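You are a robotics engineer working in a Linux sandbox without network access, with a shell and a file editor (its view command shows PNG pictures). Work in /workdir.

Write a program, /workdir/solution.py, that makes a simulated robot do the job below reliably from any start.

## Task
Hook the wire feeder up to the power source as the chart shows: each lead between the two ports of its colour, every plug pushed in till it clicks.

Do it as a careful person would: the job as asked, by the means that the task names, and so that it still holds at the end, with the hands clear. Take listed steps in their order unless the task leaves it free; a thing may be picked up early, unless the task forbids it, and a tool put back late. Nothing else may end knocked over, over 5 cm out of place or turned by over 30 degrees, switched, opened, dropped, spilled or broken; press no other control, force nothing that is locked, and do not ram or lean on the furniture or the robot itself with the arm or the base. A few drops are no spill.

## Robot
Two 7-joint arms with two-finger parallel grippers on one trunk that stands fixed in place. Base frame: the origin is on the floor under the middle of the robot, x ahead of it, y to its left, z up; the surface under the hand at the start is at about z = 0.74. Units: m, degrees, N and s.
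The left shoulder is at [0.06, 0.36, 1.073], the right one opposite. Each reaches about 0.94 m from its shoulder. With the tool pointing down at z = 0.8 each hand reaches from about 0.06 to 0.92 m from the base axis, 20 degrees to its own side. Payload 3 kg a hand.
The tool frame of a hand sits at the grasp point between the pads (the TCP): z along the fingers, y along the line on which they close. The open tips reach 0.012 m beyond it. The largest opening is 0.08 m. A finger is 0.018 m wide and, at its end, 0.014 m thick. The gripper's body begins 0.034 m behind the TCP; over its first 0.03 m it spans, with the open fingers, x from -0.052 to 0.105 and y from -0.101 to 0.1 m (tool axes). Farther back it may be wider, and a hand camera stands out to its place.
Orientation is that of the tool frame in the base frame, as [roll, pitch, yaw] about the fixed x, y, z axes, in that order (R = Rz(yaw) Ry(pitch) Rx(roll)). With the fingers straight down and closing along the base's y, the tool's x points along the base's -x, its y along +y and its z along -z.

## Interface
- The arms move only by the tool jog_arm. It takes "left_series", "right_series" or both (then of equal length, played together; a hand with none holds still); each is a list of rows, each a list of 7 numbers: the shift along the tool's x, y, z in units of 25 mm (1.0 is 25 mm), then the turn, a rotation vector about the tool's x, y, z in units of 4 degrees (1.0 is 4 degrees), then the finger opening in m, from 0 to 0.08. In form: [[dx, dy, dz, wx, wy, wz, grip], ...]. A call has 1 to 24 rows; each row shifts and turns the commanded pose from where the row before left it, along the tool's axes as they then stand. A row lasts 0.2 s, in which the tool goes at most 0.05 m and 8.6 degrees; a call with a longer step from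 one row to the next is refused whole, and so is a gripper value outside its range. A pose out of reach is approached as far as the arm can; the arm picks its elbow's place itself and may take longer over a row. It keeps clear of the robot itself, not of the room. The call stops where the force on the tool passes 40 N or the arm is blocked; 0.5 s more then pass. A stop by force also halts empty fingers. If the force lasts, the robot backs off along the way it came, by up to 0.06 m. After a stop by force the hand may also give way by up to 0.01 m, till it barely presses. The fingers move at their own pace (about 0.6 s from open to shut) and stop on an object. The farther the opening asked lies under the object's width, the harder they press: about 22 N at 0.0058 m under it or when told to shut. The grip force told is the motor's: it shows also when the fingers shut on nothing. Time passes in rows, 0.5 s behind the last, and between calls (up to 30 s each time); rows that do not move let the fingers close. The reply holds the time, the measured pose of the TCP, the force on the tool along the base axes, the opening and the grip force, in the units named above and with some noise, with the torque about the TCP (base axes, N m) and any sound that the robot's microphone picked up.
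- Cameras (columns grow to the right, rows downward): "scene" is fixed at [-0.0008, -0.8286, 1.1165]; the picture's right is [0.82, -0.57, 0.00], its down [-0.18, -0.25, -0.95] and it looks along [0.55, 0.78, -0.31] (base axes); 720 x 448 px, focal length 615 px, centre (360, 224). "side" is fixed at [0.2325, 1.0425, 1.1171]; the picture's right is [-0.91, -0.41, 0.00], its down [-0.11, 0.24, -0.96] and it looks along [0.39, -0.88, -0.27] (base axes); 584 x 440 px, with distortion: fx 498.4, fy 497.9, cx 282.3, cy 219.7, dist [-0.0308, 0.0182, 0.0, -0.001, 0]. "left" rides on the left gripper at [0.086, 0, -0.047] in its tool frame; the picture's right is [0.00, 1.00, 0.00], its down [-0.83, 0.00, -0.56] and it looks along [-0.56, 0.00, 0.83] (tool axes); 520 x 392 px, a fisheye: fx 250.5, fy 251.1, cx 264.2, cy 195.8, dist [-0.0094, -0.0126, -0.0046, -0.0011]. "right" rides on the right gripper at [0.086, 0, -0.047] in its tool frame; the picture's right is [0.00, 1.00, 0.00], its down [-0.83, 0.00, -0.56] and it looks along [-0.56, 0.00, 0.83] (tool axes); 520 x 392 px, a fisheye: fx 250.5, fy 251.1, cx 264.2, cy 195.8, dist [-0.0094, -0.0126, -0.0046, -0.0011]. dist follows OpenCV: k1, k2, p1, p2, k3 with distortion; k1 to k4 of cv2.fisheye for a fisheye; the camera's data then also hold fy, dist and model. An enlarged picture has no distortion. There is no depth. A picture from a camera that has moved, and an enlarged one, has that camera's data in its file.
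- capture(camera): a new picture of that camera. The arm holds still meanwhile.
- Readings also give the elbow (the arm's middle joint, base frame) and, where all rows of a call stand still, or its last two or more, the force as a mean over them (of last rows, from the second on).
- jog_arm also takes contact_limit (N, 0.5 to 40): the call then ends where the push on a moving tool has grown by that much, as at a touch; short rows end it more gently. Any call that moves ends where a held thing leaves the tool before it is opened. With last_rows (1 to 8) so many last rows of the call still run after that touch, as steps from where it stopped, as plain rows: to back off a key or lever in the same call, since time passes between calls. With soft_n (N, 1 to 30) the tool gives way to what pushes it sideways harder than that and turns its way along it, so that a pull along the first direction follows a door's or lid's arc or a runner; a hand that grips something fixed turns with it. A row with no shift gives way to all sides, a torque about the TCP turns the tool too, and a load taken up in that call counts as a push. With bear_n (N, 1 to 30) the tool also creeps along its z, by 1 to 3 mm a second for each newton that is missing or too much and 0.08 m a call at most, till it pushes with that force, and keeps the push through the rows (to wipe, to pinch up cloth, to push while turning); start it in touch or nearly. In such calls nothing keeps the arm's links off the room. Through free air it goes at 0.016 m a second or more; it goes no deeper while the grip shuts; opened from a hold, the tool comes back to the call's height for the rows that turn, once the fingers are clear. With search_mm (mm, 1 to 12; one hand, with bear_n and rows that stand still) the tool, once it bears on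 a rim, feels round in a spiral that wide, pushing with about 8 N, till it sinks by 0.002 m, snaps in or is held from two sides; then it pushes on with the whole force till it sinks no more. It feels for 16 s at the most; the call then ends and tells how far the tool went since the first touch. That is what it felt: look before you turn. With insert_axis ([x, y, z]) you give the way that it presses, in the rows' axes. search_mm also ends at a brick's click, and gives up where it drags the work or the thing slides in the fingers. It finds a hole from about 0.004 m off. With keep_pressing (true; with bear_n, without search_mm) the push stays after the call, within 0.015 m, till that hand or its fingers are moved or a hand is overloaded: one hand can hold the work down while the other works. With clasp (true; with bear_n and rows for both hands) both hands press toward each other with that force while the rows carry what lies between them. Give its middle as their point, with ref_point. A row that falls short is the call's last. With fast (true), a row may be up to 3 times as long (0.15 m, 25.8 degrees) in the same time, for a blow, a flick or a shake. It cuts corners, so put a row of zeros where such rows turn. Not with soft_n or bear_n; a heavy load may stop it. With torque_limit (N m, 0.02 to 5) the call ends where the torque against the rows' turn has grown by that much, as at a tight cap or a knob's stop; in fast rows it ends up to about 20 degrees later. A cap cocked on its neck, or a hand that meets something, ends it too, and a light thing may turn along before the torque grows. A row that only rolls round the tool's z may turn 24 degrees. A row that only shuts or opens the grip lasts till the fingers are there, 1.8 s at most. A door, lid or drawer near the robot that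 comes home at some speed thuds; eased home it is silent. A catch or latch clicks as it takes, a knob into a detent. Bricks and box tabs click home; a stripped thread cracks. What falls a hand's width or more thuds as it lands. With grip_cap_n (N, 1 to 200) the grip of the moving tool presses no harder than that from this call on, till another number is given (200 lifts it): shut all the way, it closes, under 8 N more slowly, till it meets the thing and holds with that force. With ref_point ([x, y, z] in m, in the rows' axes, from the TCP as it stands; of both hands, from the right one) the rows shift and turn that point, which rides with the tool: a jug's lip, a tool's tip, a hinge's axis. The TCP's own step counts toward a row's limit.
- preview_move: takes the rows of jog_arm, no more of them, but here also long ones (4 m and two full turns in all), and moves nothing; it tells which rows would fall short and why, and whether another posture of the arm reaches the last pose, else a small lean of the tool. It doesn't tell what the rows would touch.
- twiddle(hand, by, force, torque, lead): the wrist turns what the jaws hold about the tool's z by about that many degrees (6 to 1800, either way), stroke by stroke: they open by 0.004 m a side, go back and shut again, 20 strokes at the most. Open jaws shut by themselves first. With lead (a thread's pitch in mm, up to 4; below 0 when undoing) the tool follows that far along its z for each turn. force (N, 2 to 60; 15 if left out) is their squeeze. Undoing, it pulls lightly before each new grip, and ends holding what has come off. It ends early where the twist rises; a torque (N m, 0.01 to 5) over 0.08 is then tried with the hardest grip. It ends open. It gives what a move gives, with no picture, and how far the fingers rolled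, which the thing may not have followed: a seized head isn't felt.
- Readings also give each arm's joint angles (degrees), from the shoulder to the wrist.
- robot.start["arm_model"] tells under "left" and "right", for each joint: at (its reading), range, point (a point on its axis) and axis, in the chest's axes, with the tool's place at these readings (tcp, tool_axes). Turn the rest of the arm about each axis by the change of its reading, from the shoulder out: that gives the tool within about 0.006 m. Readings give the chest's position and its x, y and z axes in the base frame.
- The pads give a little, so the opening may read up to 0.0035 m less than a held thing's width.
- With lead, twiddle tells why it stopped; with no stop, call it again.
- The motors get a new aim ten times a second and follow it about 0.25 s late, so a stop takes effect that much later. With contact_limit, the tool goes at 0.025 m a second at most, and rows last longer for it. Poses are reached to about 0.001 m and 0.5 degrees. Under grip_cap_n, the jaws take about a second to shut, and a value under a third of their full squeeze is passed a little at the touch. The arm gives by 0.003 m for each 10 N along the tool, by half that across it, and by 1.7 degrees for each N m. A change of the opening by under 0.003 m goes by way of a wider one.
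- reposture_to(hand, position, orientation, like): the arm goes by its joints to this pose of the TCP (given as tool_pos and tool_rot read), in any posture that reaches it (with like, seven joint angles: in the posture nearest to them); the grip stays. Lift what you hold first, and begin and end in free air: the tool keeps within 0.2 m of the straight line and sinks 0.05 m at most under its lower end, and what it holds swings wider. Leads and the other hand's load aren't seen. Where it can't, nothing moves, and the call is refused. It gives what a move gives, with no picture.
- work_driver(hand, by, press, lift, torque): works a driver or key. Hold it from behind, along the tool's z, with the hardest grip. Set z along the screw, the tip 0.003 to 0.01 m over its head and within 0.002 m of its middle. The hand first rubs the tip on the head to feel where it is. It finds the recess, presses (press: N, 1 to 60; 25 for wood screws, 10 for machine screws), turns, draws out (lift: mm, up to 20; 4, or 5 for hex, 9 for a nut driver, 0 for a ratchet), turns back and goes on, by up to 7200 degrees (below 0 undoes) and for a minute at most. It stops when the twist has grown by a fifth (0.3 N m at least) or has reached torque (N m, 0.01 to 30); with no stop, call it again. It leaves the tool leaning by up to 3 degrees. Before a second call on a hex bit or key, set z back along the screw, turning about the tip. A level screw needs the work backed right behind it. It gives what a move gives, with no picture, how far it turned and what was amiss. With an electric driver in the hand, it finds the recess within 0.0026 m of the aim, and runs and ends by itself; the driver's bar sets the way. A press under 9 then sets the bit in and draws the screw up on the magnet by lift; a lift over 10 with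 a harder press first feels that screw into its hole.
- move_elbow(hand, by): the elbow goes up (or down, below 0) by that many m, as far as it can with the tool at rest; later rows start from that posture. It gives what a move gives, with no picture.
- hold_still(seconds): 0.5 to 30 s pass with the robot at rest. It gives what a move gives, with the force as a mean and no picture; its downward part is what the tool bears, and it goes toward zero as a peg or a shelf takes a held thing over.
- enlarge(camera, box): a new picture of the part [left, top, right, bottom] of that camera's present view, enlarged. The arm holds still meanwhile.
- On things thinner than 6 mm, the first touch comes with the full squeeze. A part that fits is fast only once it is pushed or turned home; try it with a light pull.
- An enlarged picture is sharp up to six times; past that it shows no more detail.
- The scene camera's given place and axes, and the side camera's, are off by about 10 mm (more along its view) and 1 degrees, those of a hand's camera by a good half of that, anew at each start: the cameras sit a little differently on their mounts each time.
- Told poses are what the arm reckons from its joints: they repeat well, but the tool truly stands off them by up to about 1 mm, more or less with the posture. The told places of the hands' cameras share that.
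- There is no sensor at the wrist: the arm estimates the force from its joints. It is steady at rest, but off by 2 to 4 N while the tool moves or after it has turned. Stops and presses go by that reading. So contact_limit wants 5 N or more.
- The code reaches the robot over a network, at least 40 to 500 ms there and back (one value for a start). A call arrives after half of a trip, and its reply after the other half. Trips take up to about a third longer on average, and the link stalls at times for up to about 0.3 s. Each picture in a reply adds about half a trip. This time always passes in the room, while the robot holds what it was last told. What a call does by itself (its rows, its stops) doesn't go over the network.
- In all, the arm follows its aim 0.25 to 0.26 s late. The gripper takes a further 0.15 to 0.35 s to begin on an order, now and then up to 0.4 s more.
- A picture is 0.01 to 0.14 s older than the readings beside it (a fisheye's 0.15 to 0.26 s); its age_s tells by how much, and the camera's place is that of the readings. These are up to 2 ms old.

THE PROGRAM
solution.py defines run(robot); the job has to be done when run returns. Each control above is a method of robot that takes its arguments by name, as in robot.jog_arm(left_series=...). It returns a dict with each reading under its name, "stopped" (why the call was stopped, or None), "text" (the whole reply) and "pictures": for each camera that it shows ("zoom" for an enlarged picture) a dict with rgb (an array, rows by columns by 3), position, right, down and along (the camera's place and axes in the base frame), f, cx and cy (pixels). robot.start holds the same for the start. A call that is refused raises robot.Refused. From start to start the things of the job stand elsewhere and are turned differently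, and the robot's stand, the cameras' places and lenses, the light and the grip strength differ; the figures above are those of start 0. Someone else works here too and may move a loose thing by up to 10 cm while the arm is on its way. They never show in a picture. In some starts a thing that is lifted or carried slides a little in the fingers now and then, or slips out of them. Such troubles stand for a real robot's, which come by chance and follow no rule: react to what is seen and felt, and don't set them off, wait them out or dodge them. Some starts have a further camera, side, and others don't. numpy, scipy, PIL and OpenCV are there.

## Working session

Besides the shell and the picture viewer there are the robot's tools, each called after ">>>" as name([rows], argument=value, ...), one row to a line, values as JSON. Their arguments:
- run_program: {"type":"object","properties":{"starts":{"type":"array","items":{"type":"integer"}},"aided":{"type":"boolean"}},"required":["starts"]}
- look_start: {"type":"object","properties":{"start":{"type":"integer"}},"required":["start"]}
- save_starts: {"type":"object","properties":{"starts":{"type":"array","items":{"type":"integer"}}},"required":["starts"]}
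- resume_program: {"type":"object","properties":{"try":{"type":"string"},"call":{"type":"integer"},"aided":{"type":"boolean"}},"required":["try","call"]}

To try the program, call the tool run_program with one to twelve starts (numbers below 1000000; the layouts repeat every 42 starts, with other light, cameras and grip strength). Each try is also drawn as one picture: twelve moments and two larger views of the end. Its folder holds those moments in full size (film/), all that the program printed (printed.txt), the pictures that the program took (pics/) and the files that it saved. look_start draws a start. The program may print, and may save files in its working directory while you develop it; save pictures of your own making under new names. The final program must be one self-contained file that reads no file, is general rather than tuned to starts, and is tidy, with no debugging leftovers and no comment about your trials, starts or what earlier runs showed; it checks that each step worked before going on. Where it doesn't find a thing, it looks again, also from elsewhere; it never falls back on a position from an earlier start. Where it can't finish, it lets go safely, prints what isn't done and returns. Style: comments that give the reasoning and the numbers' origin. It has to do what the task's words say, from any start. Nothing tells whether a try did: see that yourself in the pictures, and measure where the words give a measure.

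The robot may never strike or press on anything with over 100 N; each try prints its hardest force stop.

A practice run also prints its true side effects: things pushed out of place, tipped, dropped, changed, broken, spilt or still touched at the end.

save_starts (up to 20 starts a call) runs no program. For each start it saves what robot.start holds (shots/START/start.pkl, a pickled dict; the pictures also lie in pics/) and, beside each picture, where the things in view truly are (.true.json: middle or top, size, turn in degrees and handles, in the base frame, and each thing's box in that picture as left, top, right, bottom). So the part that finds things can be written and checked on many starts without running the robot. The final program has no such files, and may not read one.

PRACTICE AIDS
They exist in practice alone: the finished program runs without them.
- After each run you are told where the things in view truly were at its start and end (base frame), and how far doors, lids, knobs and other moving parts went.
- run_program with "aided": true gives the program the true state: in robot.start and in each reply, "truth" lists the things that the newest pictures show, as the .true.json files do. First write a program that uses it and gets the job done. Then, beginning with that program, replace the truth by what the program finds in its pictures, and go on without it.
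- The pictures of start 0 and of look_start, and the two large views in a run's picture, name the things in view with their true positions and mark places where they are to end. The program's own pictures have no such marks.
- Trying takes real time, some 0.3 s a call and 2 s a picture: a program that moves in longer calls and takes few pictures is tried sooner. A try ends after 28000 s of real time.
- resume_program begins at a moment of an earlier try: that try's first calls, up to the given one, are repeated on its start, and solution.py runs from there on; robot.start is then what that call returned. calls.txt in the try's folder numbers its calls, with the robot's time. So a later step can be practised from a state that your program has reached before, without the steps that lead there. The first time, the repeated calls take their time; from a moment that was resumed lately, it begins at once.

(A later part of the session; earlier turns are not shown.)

```bash
cd /workdir; cat parts/38_site.py parts/50_arms.py dev/rec.py dev/aided.py
```

```text
# ---------------------------------------------------------------- the bench and the machines

def port_colours(sightings, panel, mounts):
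    """The colours of a panel's five ports, from the band inside each outline."""
    angles = np.linspace(0, 2 * np.pi, 16, endpoint=False)
    band = 0.0155 * np.stack([np.cos(angles), np.sin(angles)], 1) @ [heading(panel[3] + 90), UP]
    samples = [[] for _ in COLOURS]
    for hand, picture, _, k, _ in sightings:
        view, centre = View(picture, mounts[hand]), port_centres(panel)[k]
        paint, plate = np.log(np.median(view.sample(view.rgb, centre + [band, 1.45 * band]), axis=1) + 8)
        samples[k].append((paint - plate) @ TO_RATIOS)
    if not all(samples):
        return None
    found = np.array([np.median(sample, axis=0) for sample in samples])
    known = np.array([PAINTS[colour][0] for colour in COLOURS])
    return [COLOURS[c] for c in linear_sum_assignment(((found[:, None] - known) ** 2).sum(-1))[1]]


class Site:
    """The two panels from left to right, with their ports' colours, and the free room on the bench."""

    def __init__(self, panels, colours):
        self.panels, self.colours = panels, colours
        self.mid = (panels[0][:3] + panels[1][:3]) / 2
        self.bench = self.mid[2] - PORT_HEIGHT
        self.cells = self.grid(0.005, (-0.5, 0.3), 0.85, 0.0)
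        self.edge = self.standing = self.distance = None

    def port(self, colour, end):
        return port_centres(self.panels[end])[self.colours[end].index(colour)]

    def home(self, colour, end):
        """The plug as it sits when pushed right in."""
        inward = heading(self.panels[end][3])
        return Plug(colour, self.port(colour, end) - SHAPES[colour].shoulder * inward, inward)

    def grid(self, step, ahead, wide, height):
        xs, ys = self.mid[0] + np.arange(*ahead, step), self.mid[1] + np.arange(-wide, wide, step)
        return np.stack(np.broadcast_arrays(xs[:, None], ys[None], self.bench + height), -1)

    def map_bench(self, sights):
        """Find the bench's near edge and what stands beside the machines, such as the chart."""
        free = ndimage.median_filter(seen(sights, "bench", self.cells), 3) > 0.7
        ahead, aside = np.moveaxis(self.cells - self.mid, -1, 0)[:2]
        rows = ndimage.minimum_filter1d(free[:, np.abs(aside[0]) < 0.45].mean(1), 5, origin=-2)
        self.edge = self.cells[np.argmax(rows > 0.45), 0, 0]
        broad = ndimage.binary_opening(ndimage.uniform_filter(1.0 * free, 5) < 0.6, np.ones((11, 11)))
        self.standing = broad & (ahead > -0.07) & (np.abs(aside) > 0.3)
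        self.map_machines()

    def map_machines(self):
        blocked = self.standing.copy()
        for panel in self.panels:
            off = self.cells - panel[:3]
            blocked |= (off @ heading(panel[3]) > 0) & (np.abs(off @ heading(panel[3] + 90)) < MACHINE_WIDTH / 2)
        self.distance = 0.005 * (ndimage.distance_transform_edt(~blocked) - 0.5)

    def room(self, points):
        """Level distance to the nearest thing that stands on the bench."""
        cells = np.moveaxis(points[..., :2] - self.cells[0, 0, :2], -1, 0) / 0.005
        return ndimage.map_coordinates(self.distance, cells, order=1, mode="nearest")

# ---------------------------------------------------------------- arms

def pose_at(position, yaw=0.0, lean=0.0, roll=0.0):
    return np.array([*position, yaw, lean, roll], float)


class Arms:
    """Moves the hands through poses (x, y, z, yaw, lean, roll). jog_arm's rows are relative
    to the commanded pose, so that is tracked here as `aim`."""

    def __init__(self, robot):
        self.robot = robot
        self.reading = robot.start
        self.aim = {hand: np.zeros(6) for hand in HANDS}
        self.aim = {hand: self.measured(hand) for hand in HANDS}
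        self.opening = {hand: float(np.clip(self.gap(hand), 0, 0.08)) for hand in HANDS}

    def measured(self, hand):
        axes = Rotation.from_euler("xyz", self.reading[hand + "_tool_rot"], degrees=True).as_matrix()
        yaw, pitch, roll = Rotation.from_matrix(axes @ hand_axes()).as_euler("ZYX", degrees=True)
        yaw = self.aim[hand][3] + wrap(yaw - self.aim[hand][3])
        return pose_at(self.reading[hand + "_tool_pos"], yaw, -pitch, roll)

    def gap(self, hand):
        return self.reading[hand + "_finger_gap"]

    def force(self, hand):
        return np.array(self.reading[hand + "_contact_force"], float)

    def heard(self):
        return str(self.reading.get("heard") or "")

    def row(self, hand, start, end):
        axes = hand_axes(*start[3:])
        turn = Rotation.from_matrix(axes.T @ hand_axes(*end[3:])).as_rotvec(degrees=True)
        return [*((end[:3] - start[:3]) @ axes / 0.025).tolist(), *(turn / 4).tolist(), self.opening[hand]]

    def reaches(self, hand, *poses):
        """Whether the arm can go through these poses from where it is."""
        path = self.divide(hand, poses, 0.3, 45)
        rows = [self.row(hand, a, b) for a, b in zip(path, path[1:])]
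        return "fall short" not in self.robot.preview_move(**{hand + "_series": rows})["text"]

    def divide(self, hand, poses, step, turn):
        path = [self.aim[hand]]
        for pose in poses:
            change = pose - path[-1]
            count = max(1, np.linalg.norm(change[:3]) / step, np.abs(change[3:]).sum() / turn)
            path += list(np.linspace(path[-1], pose, int(np.ceil(count - 1e-6)) + 1)[1:])
        return path

    def move_hands(self, goals, step=0.045, settle=0, **options):
        """Take each hand in `goals` through its list of poses. True unless a call was stopped."""
        paths = {hand: self.divide(hand, poses, step, 8) for hand, poses in goals.items()}
        count = max(map(len, paths.values())) + settle
        paths = {hand: path + path[-1:] * (count - len(path)) for hand, path in paths.items()}
        for first in range(0, count - 1, 24):
            parts = {hand: path[first:first + 25] for hand, path in paths.items()}
            series = {hand + "_series": [self.row(hand, a, b) for a, b in zip(part, part[1:])]
                      for hand, part in parts.items()}
            self.reading = self.robot.jog_arm(**series, **options)
            for hand, part in parts.items():
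                self.aim[hand] = part[-1]
            if self.reading["stopped"]:
                for hand in parts:  # a stop resets the commanded pose to the measured one
                    self.aim[hand] = self.measured(hand)
                return False
        return True

    def move(self, hand, *poses, **options):
        return self.move_hands({hand: poses}, **options)

    def shift(self, hand, vector, **options):
        return self.move(hand, self.aim[hand] + pose_at(vector), **options)

    def grip(self, hand, opening):
        self.opening[hand] = float(opening)
        self.reading = self.robot.jog_arm(**{hand + "_series": [[0, 0, 0, 0, 0, 0, float(opening)]]})


import pickle as _pk, builtins as _bi
np.set_printoptions(precision=4,suppress=True,linewidth=200)
_LOG=open('log.txt','w'); _REC=open('rec.pkl','wb')
def log(*a): _bi.print(*a,file=_LOG,flush=True)
def note(kind,**d): _pk.dump(dict(d,kind=kind),_REC); _REC.flush()
class Rec:
    def __init__(s,robot):
        s._r=robot; s.start=robot.start; s.Refused=robot.Refused; s.n=0; s.last=robot.start; s.truth=robot.start.get('truth'); s.tag=''
    def __getattr__(s,name):
        def call(**kw):
            r=getattr(s._r,name)(**kw); s.n+=1
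            if name in('capture','enlarge'):
                import sys
                f=sys._getframe(1); tag=[]
                while f and len(tag)<4: tag.append(f.f_code.co_name); f=f.f_back
                p=dict(list(r['pictures'].values())[0]); p['png']=cv2.imencode('.png',p.pop('rgb'))[1]; s.truth=r.get('truth')
                note('pic',n=s.n,hand=kw['camera'],pic=p,truth=s.truth,tag=s.tag,stack=tag,reading={k:v for k,v in s.last.items() if k.endswith(('pos','rot','gap'))})
            elif name=='jog_arm':
                s.last=r
                for h in HANDS:
                    if h+'_series' in kw: log('   .',s.n,r['clock'],h[0],r[h+'_tool_pos'],r[h+'_tool_rot'],'F',r[h+'_contact_force'],'gap',r[h+'_finger_gap'],r[h+'_grip_force'])
                ex=[l for l in r['text'].split('\n') if not l.startswith(('left_','right_','chest','clock','stops so','left joints','right joints'))]
                if ex: log(' !',s.n,ex)
            elif name=='preview_move' and 'short' in r['text']: log(' ?',s.n,r['text'])
            return r
        return call
def true_plugs(truth):
    out=[]
    for t in truth or []:
        if t['name'].endswith(' plug'):
            col=t['name'].split()[0]; c=np.array(t['centre']); a=heading(t['yaw']+90)*np.sin(np.radians(t['tilt']))-UP*np.cos(np.radians(t['tilt']))
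            lead=[u for u in truth if u['name'].startswith(col) and 'corners' in u]
            if lead:
                K=np.array(lead[0]['corners']); e=SHAPES[col].tip
                if np.linalg.norm(K-(c+a*e),axis=1).min()<np.linalg.norm(K-(c-a*e),axis=1).min(): a=a*[-1,-1,1]
            out.append(Plug(col,c,a))
    return out

def lead_curve(a,b):
    t=np.linspace(0,1,40)[:,None]; p,q=a.at(a.shape.rear),b.at(b.shape.rear)
    for k in np.arange(0.02,0.4,0.01):
        c=(1-t)**3*p+3*t*(1-t)**2*(p-k*a.axis)+3*t*t*(1-t)*(q-k*b.axis)+t**3*q
        if np.linalg.norm(np.diff(c,axis=0),axis=1).sum()>=LEAD_LENGTH: break
    return c
def run(robot):
    robot=Rec(robot); A=Arms(robot); Z=np.zeros(6)
    A.opening={h:0.08 for h in HANDS}
    A.move_hands({h:[pose_at([0.40,SIDE[h]*0.22-0.05,1.0],0,10)] for h in HANDS},settle=3)
    shots=[(h,robot.capture(camera=h)['pictures'][h]) for h in HANDS]
    found=sorted([f for h,p in shots for f in find_panels(View(p,Z))],key=lambda f:-f[0]); log(found)
    a=found[0][1]; c=next(p for s,p in found if abs(p[1]-a[1])>0.2)
    panels=sorted([a,c],key=lambda p:-p[1])
    park={h:pose_at([0.35,SIDE[h]*0.56,1.02]) for h in HANDS}
    for h,panel in zip(HANDS,panels):
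        for yaw,lean,roll,back,up in [(0,-12,0,0.12,0.14),(30,12,25,0.14,0.11),(0,30,0,0.14,0.11),(-30,12,-25,0.14,0.11),(0,12,0,0.08,0.06)]:
            p=panel[:3]-back*heading(panel[3]+yaw)+up*UP
            A.move_hands({h:[pose_at(p,panel[3]+yaw,lean,roll)],OTHER[h]:[park[OTHER[h]]]},settle=3)
            shots.append((h,robot.capture(camera=h)['pictures'][h]))
    note('rough',panels=panels)
    panels,mounts,seen=adjust(shots,panels,{h:Z for h in HANDS}); log('CAL',panels,mounts,len(seen)); note('cal',panels=panels,mounts=mounts)
    order=[['red','blue','green','grey','black'],['blue','red','green','black','grey']]
    home={(c,m):Plug(c,port_centres(panels[m])[order[m].index(c)]-heading(panels[m][3])*SHAPES[c].shoulder,heading(panels[m][3])) for c in COLOURS for m in (0,1)}
    mid=(panels[0][:3]+panels[1][:3])/2; bench=mid[2]-PORT_HEIGHT
    span=lambda h,p: np.hypot(p[0]-0.06,p[1]-SIDE[h]*0.36)
    tries={}
    for it in range(17):
        A.opening={h:0.08 for h in HANDS}
        A.move_hands({h:[pose_at([mid[0]-0.15,mid[1]+SIDE[h]*0.19,bench+0.22],0,-25)] for h in HANDS},settle=2)
        robot.tag='survey'; P=[]
        for h in HANDS:
            robot.capture(camera=h)
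            P+=[p for p in true_plugs(robot.truth) if all(np.linalg.norm(p.centre-q.centre)>0.005 for q in P)]
        done={k for k,q in home.items() if any(p.colour==q.colour and np.linalg.norm(p.centre-q.centre)<0.006 for p in P)}
        loose=[p for p in P if not any(np.linalg.norm(p.centre-home[k].centre)<0.006 for k in done)]
        log('SURVEY',robot.n,len(done),[(p.colour,p.centre,round(p.yaw)) for p in loose])
        jobs=[]
        for rank,c in enumerate(['black','grey','red','green','blue']):
            ps=sorted([p for p in loose if p.colour==c],key=lambda p:-p.centre[1]); ms=[m for m in (0,1) if (c,m) not in done]
            if len(ps)!=len(ms): continue
            for i,(p,m) in enumerate(zip(ps,ms)):
                cost=rank+3*(tries.get((c,m),0)//2)
                if len(ps)==2:
                    d=(home[c,m].centre-ps[1-i].centre); cost+=abs(np.linalg.norm(d)-0.28)+0.4*(d[1]*(1-2*m)<0.05)
                jobs.append((cost,p,m))
        if not jobs: break
        _,p,m=min(jobs,key=lambda j:j[0]); goal=home[p.colour,m]
        h=min(HANDS,key=lambda h:max(span(h,p.centre),span(h,goal.centre))); o=OTHER[h]; relay=max(span(h,p.centre),span(h,goal.centre))>0.795
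        if relay:
            h=min(HANDS,key=lambda h:span(h,p.centre)); o=OTHER[h]
            obst=np.vstack([lead_curve(*[q for q in P if q.colour==c]) for c in COLOURS if c!=p.colour and sum(q.colour==c for q in P)==2]+[q.at(np.linspace(-.03,.03,5)) for q in P if q is not p])
            G=[np.array([mid[0]-x,mid[1]+y,bench+p.shape.radius]) for x in np.arange(0.12,0.30,0.01) for y in np.arange(-0.15,0.15,0.01)]
            G=[g for g in G if max(span(k,g) for k in HANDS)<0.74]
            goal=Plug(p.colour,max(G,key=lambda g:min(0.06,np.linalg.norm((obst-g)[:,:2],axis=1).min())-0.05*np.linalg.norm(g-goal.centre)),heading(45*(1-2*m)))
        else: tries[p.colour,m]=tries.get((p.colour,m),0)+1
        log('JOB',robot.n,p.colour,m,h,'relay' if relay else '',p.centre,round(p.yaw),round(p.pitch),goal.centre)
        robot.tag='look'
        for s in (1,-1):
            pos=p.centre+0.03*heading(p.yaw)+s*0.04*heading(p.yaw+90); pos[2]=bench+0.115; pos[0]=min(pos[0],mid[0]-0.05)
            A.move_hands({h:[pose_at(pos,np.clip(p.yaw,-100,100),-8)],o:[park[o]]},settle=2)
            r=A.measured(h); ax=hand_axes(*r[3:]); st=robot.start['pictures'][h]; R0=Rotation.from_euler('xyz',robot.start[h+'_tool_rot'],degrees=True).as_matrix(); T=ax@R0.T
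            v=View(dict(st,position=r[:3]+T@(st['position']-robot.start[h+'_tool_pos']),**{k:T@st[k] for k in('right','down','along')}),mounts[h])
            u=np.clip(v.project(p.centre),[110,110],[410,282]); robot.enlarge(camera=h,box=[int(x) for x in (*(u-110),*(u+110))])
        c=[q for q in true_plugs(robot.truth) if q.colour==p.colour and np.linalg.norm(q.centre-p.centre)<0.04]
        if not c: log('GONE'); continue
        p=Plug(p.colour,c[0].centre,c[0].axis*np.sign(c[0].axis@p.axis))
        g=p.at(-0.008); g[2]=max(g[2]+0.002,bench+0.0148); G=pose_at(g,p.yaw,5+p.pitch); up=pose_at(UP)
        if not A.reaches(h,G+0.06*up,G): log('NOREACH'); continue
        A.opening[h]=2*p.shape.radius+0.010
        A.move(h,G+0.09*up,G+0.05*up,settle=1)
        if not A.move(h,G,step=0.005,contact_limit=8): log('BLOCKED',A.aim[h]-G); A.shift(h,0.001*UP)
        A.grip(h,0); G=A.measured(h); ax=hand_axes(*G[3:]); rel=(p.centre-G[:3])@ax
        if abs(A.gap(h)-2*p.shape.radius)>0.002:
            log('BADGRIP',A.gap(h)); A.grip(h,0.035); A.move(h,G+0.1*up); continue
        robot.tag='held0'; robot.enlarge(camera=h,box=[180,242,350,392])
        T=pose_at(goal.centre-hand_axes(goal.yaw,5)@rel,goal.yaw,5); back=pose_at(goal.axis)*(0 if relay else p.shape.tip-p.shape.shoulder)
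        w1=G.copy(); w1[2]=bench+0.105; w2=w1.copy(); w2[0]=min(w2[0],mid[0]-0.07); w3=T-back-(0 if relay else 0.008*pose_at(goal.axis)); w3[2]=w1[2]
        A.move(h,w1,w2,w3,step=0.025,settle=1)
        robot.tag='held1'; robot.enlarge(camera=h,box=[180,242,350,392])
        r=A.measured(h); c=[q for q in true_plugs(robot.truth) if q.colour==p.colour and np.linalg.norm(q.centre-r[:3])<0.04]
        if A.gap(h)<0.012 or not c: log('DROPPED',A.gap(h)); A.grip(h,0.04); continue
        log('HELD',(((c[0].centre-r[:3])@hand_axes(*r[3:])-rel)*1000).round(1),round(wrap(c[0].yaw-r[3])),round(c[0].pitch),A.reading[h+'_grip_force'])
        if relay:
            A.move(h,T+0.02*up,step=0.02); A.move(h,T+0.001*up,step=0.005,contact_limit=8)
        else:
            T=pose_at(goal.centre-(c[0].at(p.shape.tip)-goal.axis*p.shape.tip-r[:3]),goal.yaw,5) if np.linalg.norm((c[0].centre-r[:3])@hand_axes(*r[3:])-rel)>0.002 or abs(c[0].pitch)>2 else T
            A.move(h,T-back-0.008*pose_at(goal.axis),T-back-0.003*pose_at(goal.axis),step=0.015,settle=1)
            robot.tag='held2'; robot.enlarge(camera=h,box=[180,242,350,392])
            f0=A.force(h); snap=False; tr=[]
            for d in np.arange(0.0035,0.034,0.003):
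                A.move(h,T-back+d*pose_at(goal.axis)); f=(f0-A.force(h))@goal.axis; dep=(A.measured(h)-T+back)[:3]@goal.axis; tr.append((round(dep*1000,1),round(f)))
                snap|='snap' in A.heard()
                if (snap and f>14) or f>22 or (dep<0.003 and f>11): break
            log('INSERT',snap,' '.join('%.1f/%d'%t for t in tr))
            A.move(h,T-back+dep*pose_at(goal.axis))
            if not snap:
                A.move(h,T-back-0.01*pose_at(goal.axis),w3,w3-0.08*pose_at(goal.axis),w3-0.08*pose_at(goal.axis)-0.075*up,step=0.015)
        A.grip(h,2*p.shape.radius+0.010)
        w=A.aim[h].copy(); w[2]=bench+0.13; A.move(h,w,step=0.025)
    log('END',len(done)); print('done',len(done))
    robot.tag='final'
    A.move_hands({h:[pose_at(pn[:3]-0.03*heading(pn[3])+0.11*UP,pn[3],-5)] for h,pn in zip(HANDS,panels)},settle=3)
    for h in HANDS: robot.capture(camera=h); robot.enlarge(camera=h,box=[90,20,440,220])
```

```bash
cd /workdir; cat dev/off.py dev/t_survey.py dev/layouts.py dev/short.sh dev/mont.py; ls runs/008_start0 runs/008_start0/film | head -40; head -30 runs/008_start0/log.txt | cut -c1-220
```

```text
import glob,pickle,sys,time,os
for _f in sorted(glob.glob('/workdir/parts/*.py')): exec(compile(open(_f).read(),_f,'exec'))
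_s=open('/workdir/dev/rec.py').read(); exec(_s[_s.index('def true_plugs'):])
from mont import mont
np.set_printoptions(precision=3,suppress=True,linewidth=180)
def records(run):
    out=[]
    with open(f'/workdir/runs/{run}/rec.pkl','rb') as f:
        while True:
            try: out.append(pickle.load(f))
            except Exception: return out
def pic(r):
    p=dict(r['pic']); p['rgb']=cv2.imdecode(p.pop('png'),1); return p
def cal(R):
    c=[r for r in R if r['kind']=='cal'][-1]; return c['panels'],c['mounts']
def ortho(v,mid,res=0.002,x=(0.06,-0.40),y=(0.55,-0.55),z=0.75):
    xs=np.arange(x[0],x[1],-res)+mid[0]; ys=np.arange(y[0],y[1],-res)+mid[1]
    return v.sample(v.rgb,np.stack(np.broadcast_arrays(xs[:,None],ys[None],z),-1))[:,:,::-1].copy()
ORDER=[['red','blue','green','grey','black'],['blue','red','green','black','grey']]
BGR=dict(black=(0,0,0),grey=(150,150,150),green=(0,170,0),blue=(255,80,0),red=(0,0,255))
def tool_of(r):
    h=r['hand']; ax=Rotation.from_euler('xyz',r['reading'][h+'_tool_rot'],degrees=True).as_matrix()
    y,p,ro=Rotation.from_matrix(ax@hand_axes()).as_euler('ZYX',degrees=True); return pose_at(r['reading'][h+'_tool_pos'],y,-p,ro)
def sight(r,mounts,site): return Sight(pic(r),mounts[r['hand']],tool_of(r),r['reading'][r['hand']+'_finger_gap'],site)
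def all_true(rs):
    P=[]
    for r in rs: P+=[p for p in true_plugs(r['truth']) if all(np.linalg.norm(p.centre-q.centre)>0.005 for q in P)]
    return P
def draw(v,p,im=None,col=(0,255,255)):
    if im is None: im=(255*(v.rgb[:,:,::-1]/255)**0.7).astype(np.uint8).copy()
    pts,_=outline(p,v.position)
    for u in v.project(p.centre+pts@frame_toward(p.centre,p.axis,v.position)): cv2.circle(im,tuple(np.rint(u*8).astype(int)),7,col,-1,cv2.LINE_AA,3)
    return im
def crop(im,u,h,w=None): return cv2.getRectSubPix(im,(2*(w or h),2*h),tuple(map(float,np.rint(u)+0.5)))
from off import *
ims=[];lab=[];maps=[];store={}
for s in range(8):
    R=records(f'008_start{s}'); panels,mounts=cal(R); site=Site(panels,ORDER)
    S=[r for r in R if r.get('tag')=='survey']; print(s,end=' ')
    for k in range(min(12,len(S)//2)):
        t0=time.time(); rs=S[2*k:2*k+2]; V=[sight(r,mounts,site) for r in rs]; P=all_true(rs)
        if k==0:
            site.map_bench(V); W=np.array([v.weight(site.cells) for v in V])[...,None]; im=((W*np.array([v.sample(v.rgb,site.cells) for v in V])).sum(0)/(W.sum(0)+1e-6))[...,::-1]*1.4
            im[...,2]+=80*(site.distance<0); im[np.abs(site.cells[...,0]-site.edge)<1e-4]=255; maps.append(np.clip(im,0,255).astype(np.uint8)[::-1,::-1].copy())
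        seated={c:[m for m in (0,1) if any(p.colour==c and np.linalg.norm(p.centre-site.home(c,m).centre)<0.01 for p in P)] for c in COLOURS}
        leads={c:find_lead(V,c,seated[c],site) for c in COLOURS}; leads={c:l for c,l in leads.items() if l}; under=count_under(V,leads); bad=[]
        for c,l in leads.items():
            e=max(min([np.linalg.norm((p.centre-q.centre)[:2])*1000+(100 if p.axis@q.axis<0.8 else 0) for q in P if q.colour==c]+[999]) for p in l.plugs)
            if e>15 and (l.score>SURE or e>40): bad.append(f'{c[:4]}:{l.score:.2f}/{e:.0f}')
        store[s,k]=dict(leads={c:(l.line,l.score) for c,l in leads.items()},seated=seated,under=dict(under),n=rs[0]['n'],P=[(p.colour,p.centre,p.axis) for p in P])
        if k in(0,11): print('reg',[(round(a,1),(b[:2]*1000).round().tolist()) for a,b in (register(v,pn,np.eye(3)[:2],0.012) for v,pn in zip(V,panels))],end=' ')
        if k==0: print(dict(under),'%.1fs'%(time.time()-t0),end=' ')
        if bad:
            print(k,*bad,end='; ')
            if sum(l.startswith(str(s)) for l in lab)>=2: continue
            O=[ortho(v,site.mid,res=0.0018,x=(0.07,-0.36),y=(0.45,-0.45)) for v in V]; w=O[0].shape[1]; O[0][:,w//2:]=O[1][:,w//2:]; im=O[0]
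            px=lambda p:np.rint(np.stack([(site.mid[1]+0.45-p[...,1]),(site.mid[0]+0.07-p[...,0])],-1)/0.0018).astype(np.int32)
            for c,l in leads.items():
                if any(b.startswith(c[:4]) for b in bad): cv2.polylines(im,[px(l.line)],False,(0,255,255),1)
            ims.append(im); lab.append(f'{s}.{k} '+' '.join(bad))
    print(); store[s]=dict(panels=panels,edge=site.edge,standing=site.standing)
pickle.dump(store,open('/tmp/surveys.pkl','wb'))
mont(ims[:12],3,'/tmp/a.png',labels=lab[:12]); mont(maps,4,'/tmp/b.png')
from off import *
import json
def lead_curve(a,b):
    t=np.linspace(0,1,40)[:,None]; p,q=a.at(a.shape.rear),b.at(b.shape.rear)
    for k in np.arange(0.02,0.4,0.005):
        c=(1-t)**3*p+3*t*(1-t)**2*(p-k*a.axis)+3*t*t*(1-t)*(q-k*b.axis)+t**3*q
        if np.linalg.norm(np.diff(c,axis=0),axis=1).sum()>=LEAD_LENGTH: break
    return c
BGR=dict(black=(0,0,0),grey=(150,150,150),green=(0,170,0),blue=(255,80,0),red=(0,0,255))
def layout(s):
    T=[]
    for f in glob.glob(f'/workdir/shots/{s}/pics/*.true.json'):
        for t in json.load(open(f))['things']:
            if not any(t['name']==u['name'] and t['centre']==u['centre'] for u in T): T.append(t)
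    return T
if __name__=='__main__':
  ims=[]
  order=[['red','blue','green','grey','black'],['blue','red','green','black','grey']]
  for s in range(20):
    T=layout(s); P=true_plugs(T); src=[t for t in T if t['name'] in ('power source','wire feeder')]
    if not src: src=[dict(name='power source',yaw=-90,centre=np.mean([p.centre for p in P if p.colour=='red'],0)+[0.195+0.09,0.14,0])]; print('guess',s)
    src=src[0]
    fy=src['yaw']+90; face=np.array(src['centre'])-0.195*heading(fy); mid=face-[0,0.14 if src['name']=='power source' else -0.14,0]
    im=np.full((200,400,3),255,np.uint8); px=lambda p:np.rint(np.stack([200-(p[...,1]-mid[1])*330,40-(p[...,0]-mid[0])*330],-1)).astype(np.int32)
    cv2.line(im,(0,159),(400,159),(200,200,200),1); cv2.rectangle(im,(0,0),(399,199),(0,0,0),1)
    H={}
    for m in (0,1):
        for k,c in enumerate(port_centres(np.array([mid[0],mid[1]+0.14-0.28*m,0,0]))): cv2.circle(im,tuple(px(c)),5,BGR[order[m][k]],-1); H[order[m][k],m]=Plug(order[m][k],c-[0.017,0,0],[1,0,0])
    for c in ('red','black'): 
        for p in px(lead_curve(H[c,0],H[c,1])): cv2.circle(im,tuple(p),1,BGR[c],-1)
    for c in ('grey','green','blue','red','black'):
        Q=[p for p in P if p.colour==c]
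        for p in Q: cv2.line(im,tuple(px(p.at(-0.025))),tuple(px(p.at(0.028))),BGR[c],5)
        if len(Q)==2: cv2.polylines(im,[px(lead_curve(*Q))],False,BGR[c],2)
    cv2.putText(im,f'{s} {mid[:2].round(2)}',(4,16),0,0.5,(0,0,0),1); ims.append(im)
    print(s,sorted({t['name'] for t in T if 'plug' not in t['name'] and 'corners' not in t}))
  mont(ims,4,'/tmp/a.png')
grep -E '^(JOB|HELD|INSERT|BLOCKED|BADGRIP|DROPPED|GONE)' $1/log.txt | sed -E 's/\[ +/[/g; s/ +/ /g; s/(\.[0-9]{3})[0-9]/\1/g; s/ \[[^]]*\]$//' | tr '\n' ' ' | sed 's/JOB/\n/g' | cut -c1-${2:-200}; echo
import sys, cv2, numpy as np
def mont(ims, cols, out, scale=1.0, labels=None):
    ims=[cv2.imread(i) if isinstance(i,str) else i for i in ims]
    h=max(i.shape[0] for i in ims); w=max(i.shape[1] for i in ims)
    rows=(len(ims)+cols-1)//cols
    M=np.zeros((rows*h,cols*w,3),np.uint8)
    for k,i in enumerate(ims):
        y,x=k//cols*h,k%cols*w
        M[y:y+i.shape[0],x:x+i.shape[1]]=i
        if labels: cv2.putText(M,str(labels[k]),(x+4,y+20),0,0.6,(0,255,255),2)
    if scale!=1: M=cv2.resize(M,None,fx=scale,fy=scale,interpolation=cv2.INTER_AREA if scale<1 else cv2.INTER_CUBIC)
    cv2.imwrite(out,M)
if __name__=='__main__':
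    mont(sys.argv[4:],int(sys.argv[2]),sys.argv[1],float(sys.argv[3]),[('/'.join(a.split('/')[-3:])).replace('/pics','') for a in sys.argv[4:]])
runs/008_start0:
calls.txt
film
film.png
log.txt
pics
printed.txt
rec.pkl
solution.py

runs/008_start0/film:
00_0s.png
01_26s.png
02_50s.png
03_73s.png
04_99s.png
05_125s.png
06_157s.png
07_195s.png
08_243s.png
09_303s.png
10_374s.png
11_460s.png
   . 1 2.0 l [0.3998, 0.1703, 0.9996] [-179.8, 10.1, -179.7] F [2.9, 0.8, 1.7] gap 0.0799 0.1
   . 1 2.0 r [0.4004, -0.2701, 0.9996] [179.9, 10.0, -180.0] F [-1.8, -0.4, -1.4] gap 0.0799 0.0
[(np.float64(0.9236488342285156), array([ 0.688, -0.164,  0.785,  0.   ])), (np.float64(0.7722960114479065), array([0.692, 0.124, 0.785, 0.   ])), (np.float64(0.7620042562484741), array([ 0.69 , -0.172,  0.785, -1.   ]))
   . 4 6.0 l [0.5718, 0.1242, 0.9245] [179.9, -11.9, -179.8] F [2.3, 0.0, 1.2] gap 0.0799 0.1
   . 4 6.0 r [0.3502, -0.5595, 1.0201] [179.9, 0.1, -179.9] F [-1.3, -0.2, -1.8] gap 0.0799 0.2
   . 6 9.4 l [0.5707, 0.0543, 0.895] [155.1, 11.8, -150.1] F [3.3, -1.0, 1.6] gap 0.0799 0.1
   . 6 9.4 r [0.3501, -0.5595, 1.0201] [179.9, 0.1, -180.0] F [-0.3, -1.4, -1.3] gap 0.0799 0.1
   . 8 12.7 l [0.5516, 0.1241, 0.895] [179.9, 30.0, 180.0] F [1.6, -0.8, 1.7] gap 0.0799 0.1
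   . 8 12.7 r [0.3501, -0.5596, 1.02] [179.9, 0.1, -179.9] F [-0.2, -1.3, -0.7] gap 0.0799 0.1
   . 10 16.1 l [0.5706, 0.1946, 0.8949] [-154.8, 12.2, 150.0] F [2.6, 1.4, -0.1] gap 0.0799 0.0
   . 10 16.1 r [0.3501, -0.5598, 1.0199] [179.9, 0.1, -179.9] F [-0.5, -1.5, -0.8] gap 0.0799 0.1
   . 12 18.9 l [0.6122, 0.1245, 0.845] [179.8, 12.2, 180.0] F [1.6, 1.0, 0.4] gap 0.0799 0.1
   . 12 18.9 r [0.3502, -0.5598, 1.0199] [179.9, 0.1, -179.9] F [-1.2, -1.3, -0.5] gap 0.0799 0.0
   . 14 22.6 l [0.3498, 0.5596, 1.0197] [-180.0, -0.1, -179.9] F [0.7, 0.9, 1.0] gap 0.0799 0.0
   . 14 22.6 r [0.5679, -0.1637, 0.925] [180.0, -12.2, -179.9] F [-1.7, -0.7, -0.9] gap 0.0799 0.0
   . 16 26.0 l [0.3501, 0.5597, 1.0195] [-180.0, -0.1, -179.9] F [1.2, -0.4, 2.3] gap 0.0799 0.1
   . 16 26.0 r [0.567, -0.2338, 0.8949] [155.1, 11.9, -149.9] F [-3.8, 0.6, -0.1] gap 0.0799 0.2
   . 18 29.5 l [0.3501, 0.5597, 1.0195] [-180.0, -0.1, -179.9] F [2.5, -0.1, 0.2] gap 0.0799 0.0
   . 18 29.5 r [0.5479, -0.1635, 0.8953] [179.9, 30.1, -179.8] F [-1.6, -0.5, -0.5] gap 0.0799 0.0
   . 20 32.8 l [0.3502, 0.5597, 1.0195] [-180.0, -0.1, -179.9] F [1.3, -0.2, 0.7] gap 0.0799 0.0
   . 20 32.8 r [0.5662, -0.0932, 0.8948] [-154.9, 12.1, 150.0] F [0.5, -0.7, -2.4] gap 0.0799 0.0
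   . 22 35.6 l [0.3501, 0.5596, 1.0195] [-180.0, -0.1, -179.9] F [2.1, 1.1, 0.5] gap 0.0799 0.0
   . 22 35.6 r [0.6088, -0.1633, 0.845] [179.9, 12.0, -180.0] F [-1.9, -1.1, -0.8] gap 0.0799 0.1
CAL [array([0.6792, 0.1242, 0.7849, 2.3948]), array([ 0.6807, -0.1588,  0.7849,  0.1438])] {'left': array([-0.0028, -0.0023,  0.0087,  0.0085,  0.0028, -0.0076]), 'right': array([ 0.0064, -0.0046,  0.0106, -0.0037,  0.00
   . 24 39.9 l [0.5301, 0.1727, 0.9597] [179.9, -25.0, -179.9] F [2.0, -0.3, 0.5] gap 0.0799 0.0
   . 24 39.9 r [0.5303, -0.2068, 0.9604] [-179.8, -24.8, 179.8] F [-1.3, -1.3, -0.4] gap 0.0799 0.1
SURVEY 26 0 [('blue', array([0.505, 0.276, 0.749]), -3), ('blue', array([0.5  , 0.152, 0.749]), -3), ('black', array([0.494, 0.097, 0.752]), -4), ('black', array([ 0.487, -0.027,  0.753]), -3), ('red', array([0.602, 0.03
JOB 26 black 1 right  [ 0.487 -0.027  0.753] -3 2 [ 0.6616 -0.1099  0.7849]
   . 27 43.2 l [0.3499, 0.5597, 1.0195] [-179.8, 0.0, 179.9] F [2.4, 0.0, 1.0] gap 0.0799 0.1
   . 27 43.2 r [0.5192, 0.0117, 0.8549] [179.8, -8.1, 177.0] F [-1.1, -2.4, -0.3] gap 0.0799 0.0
```

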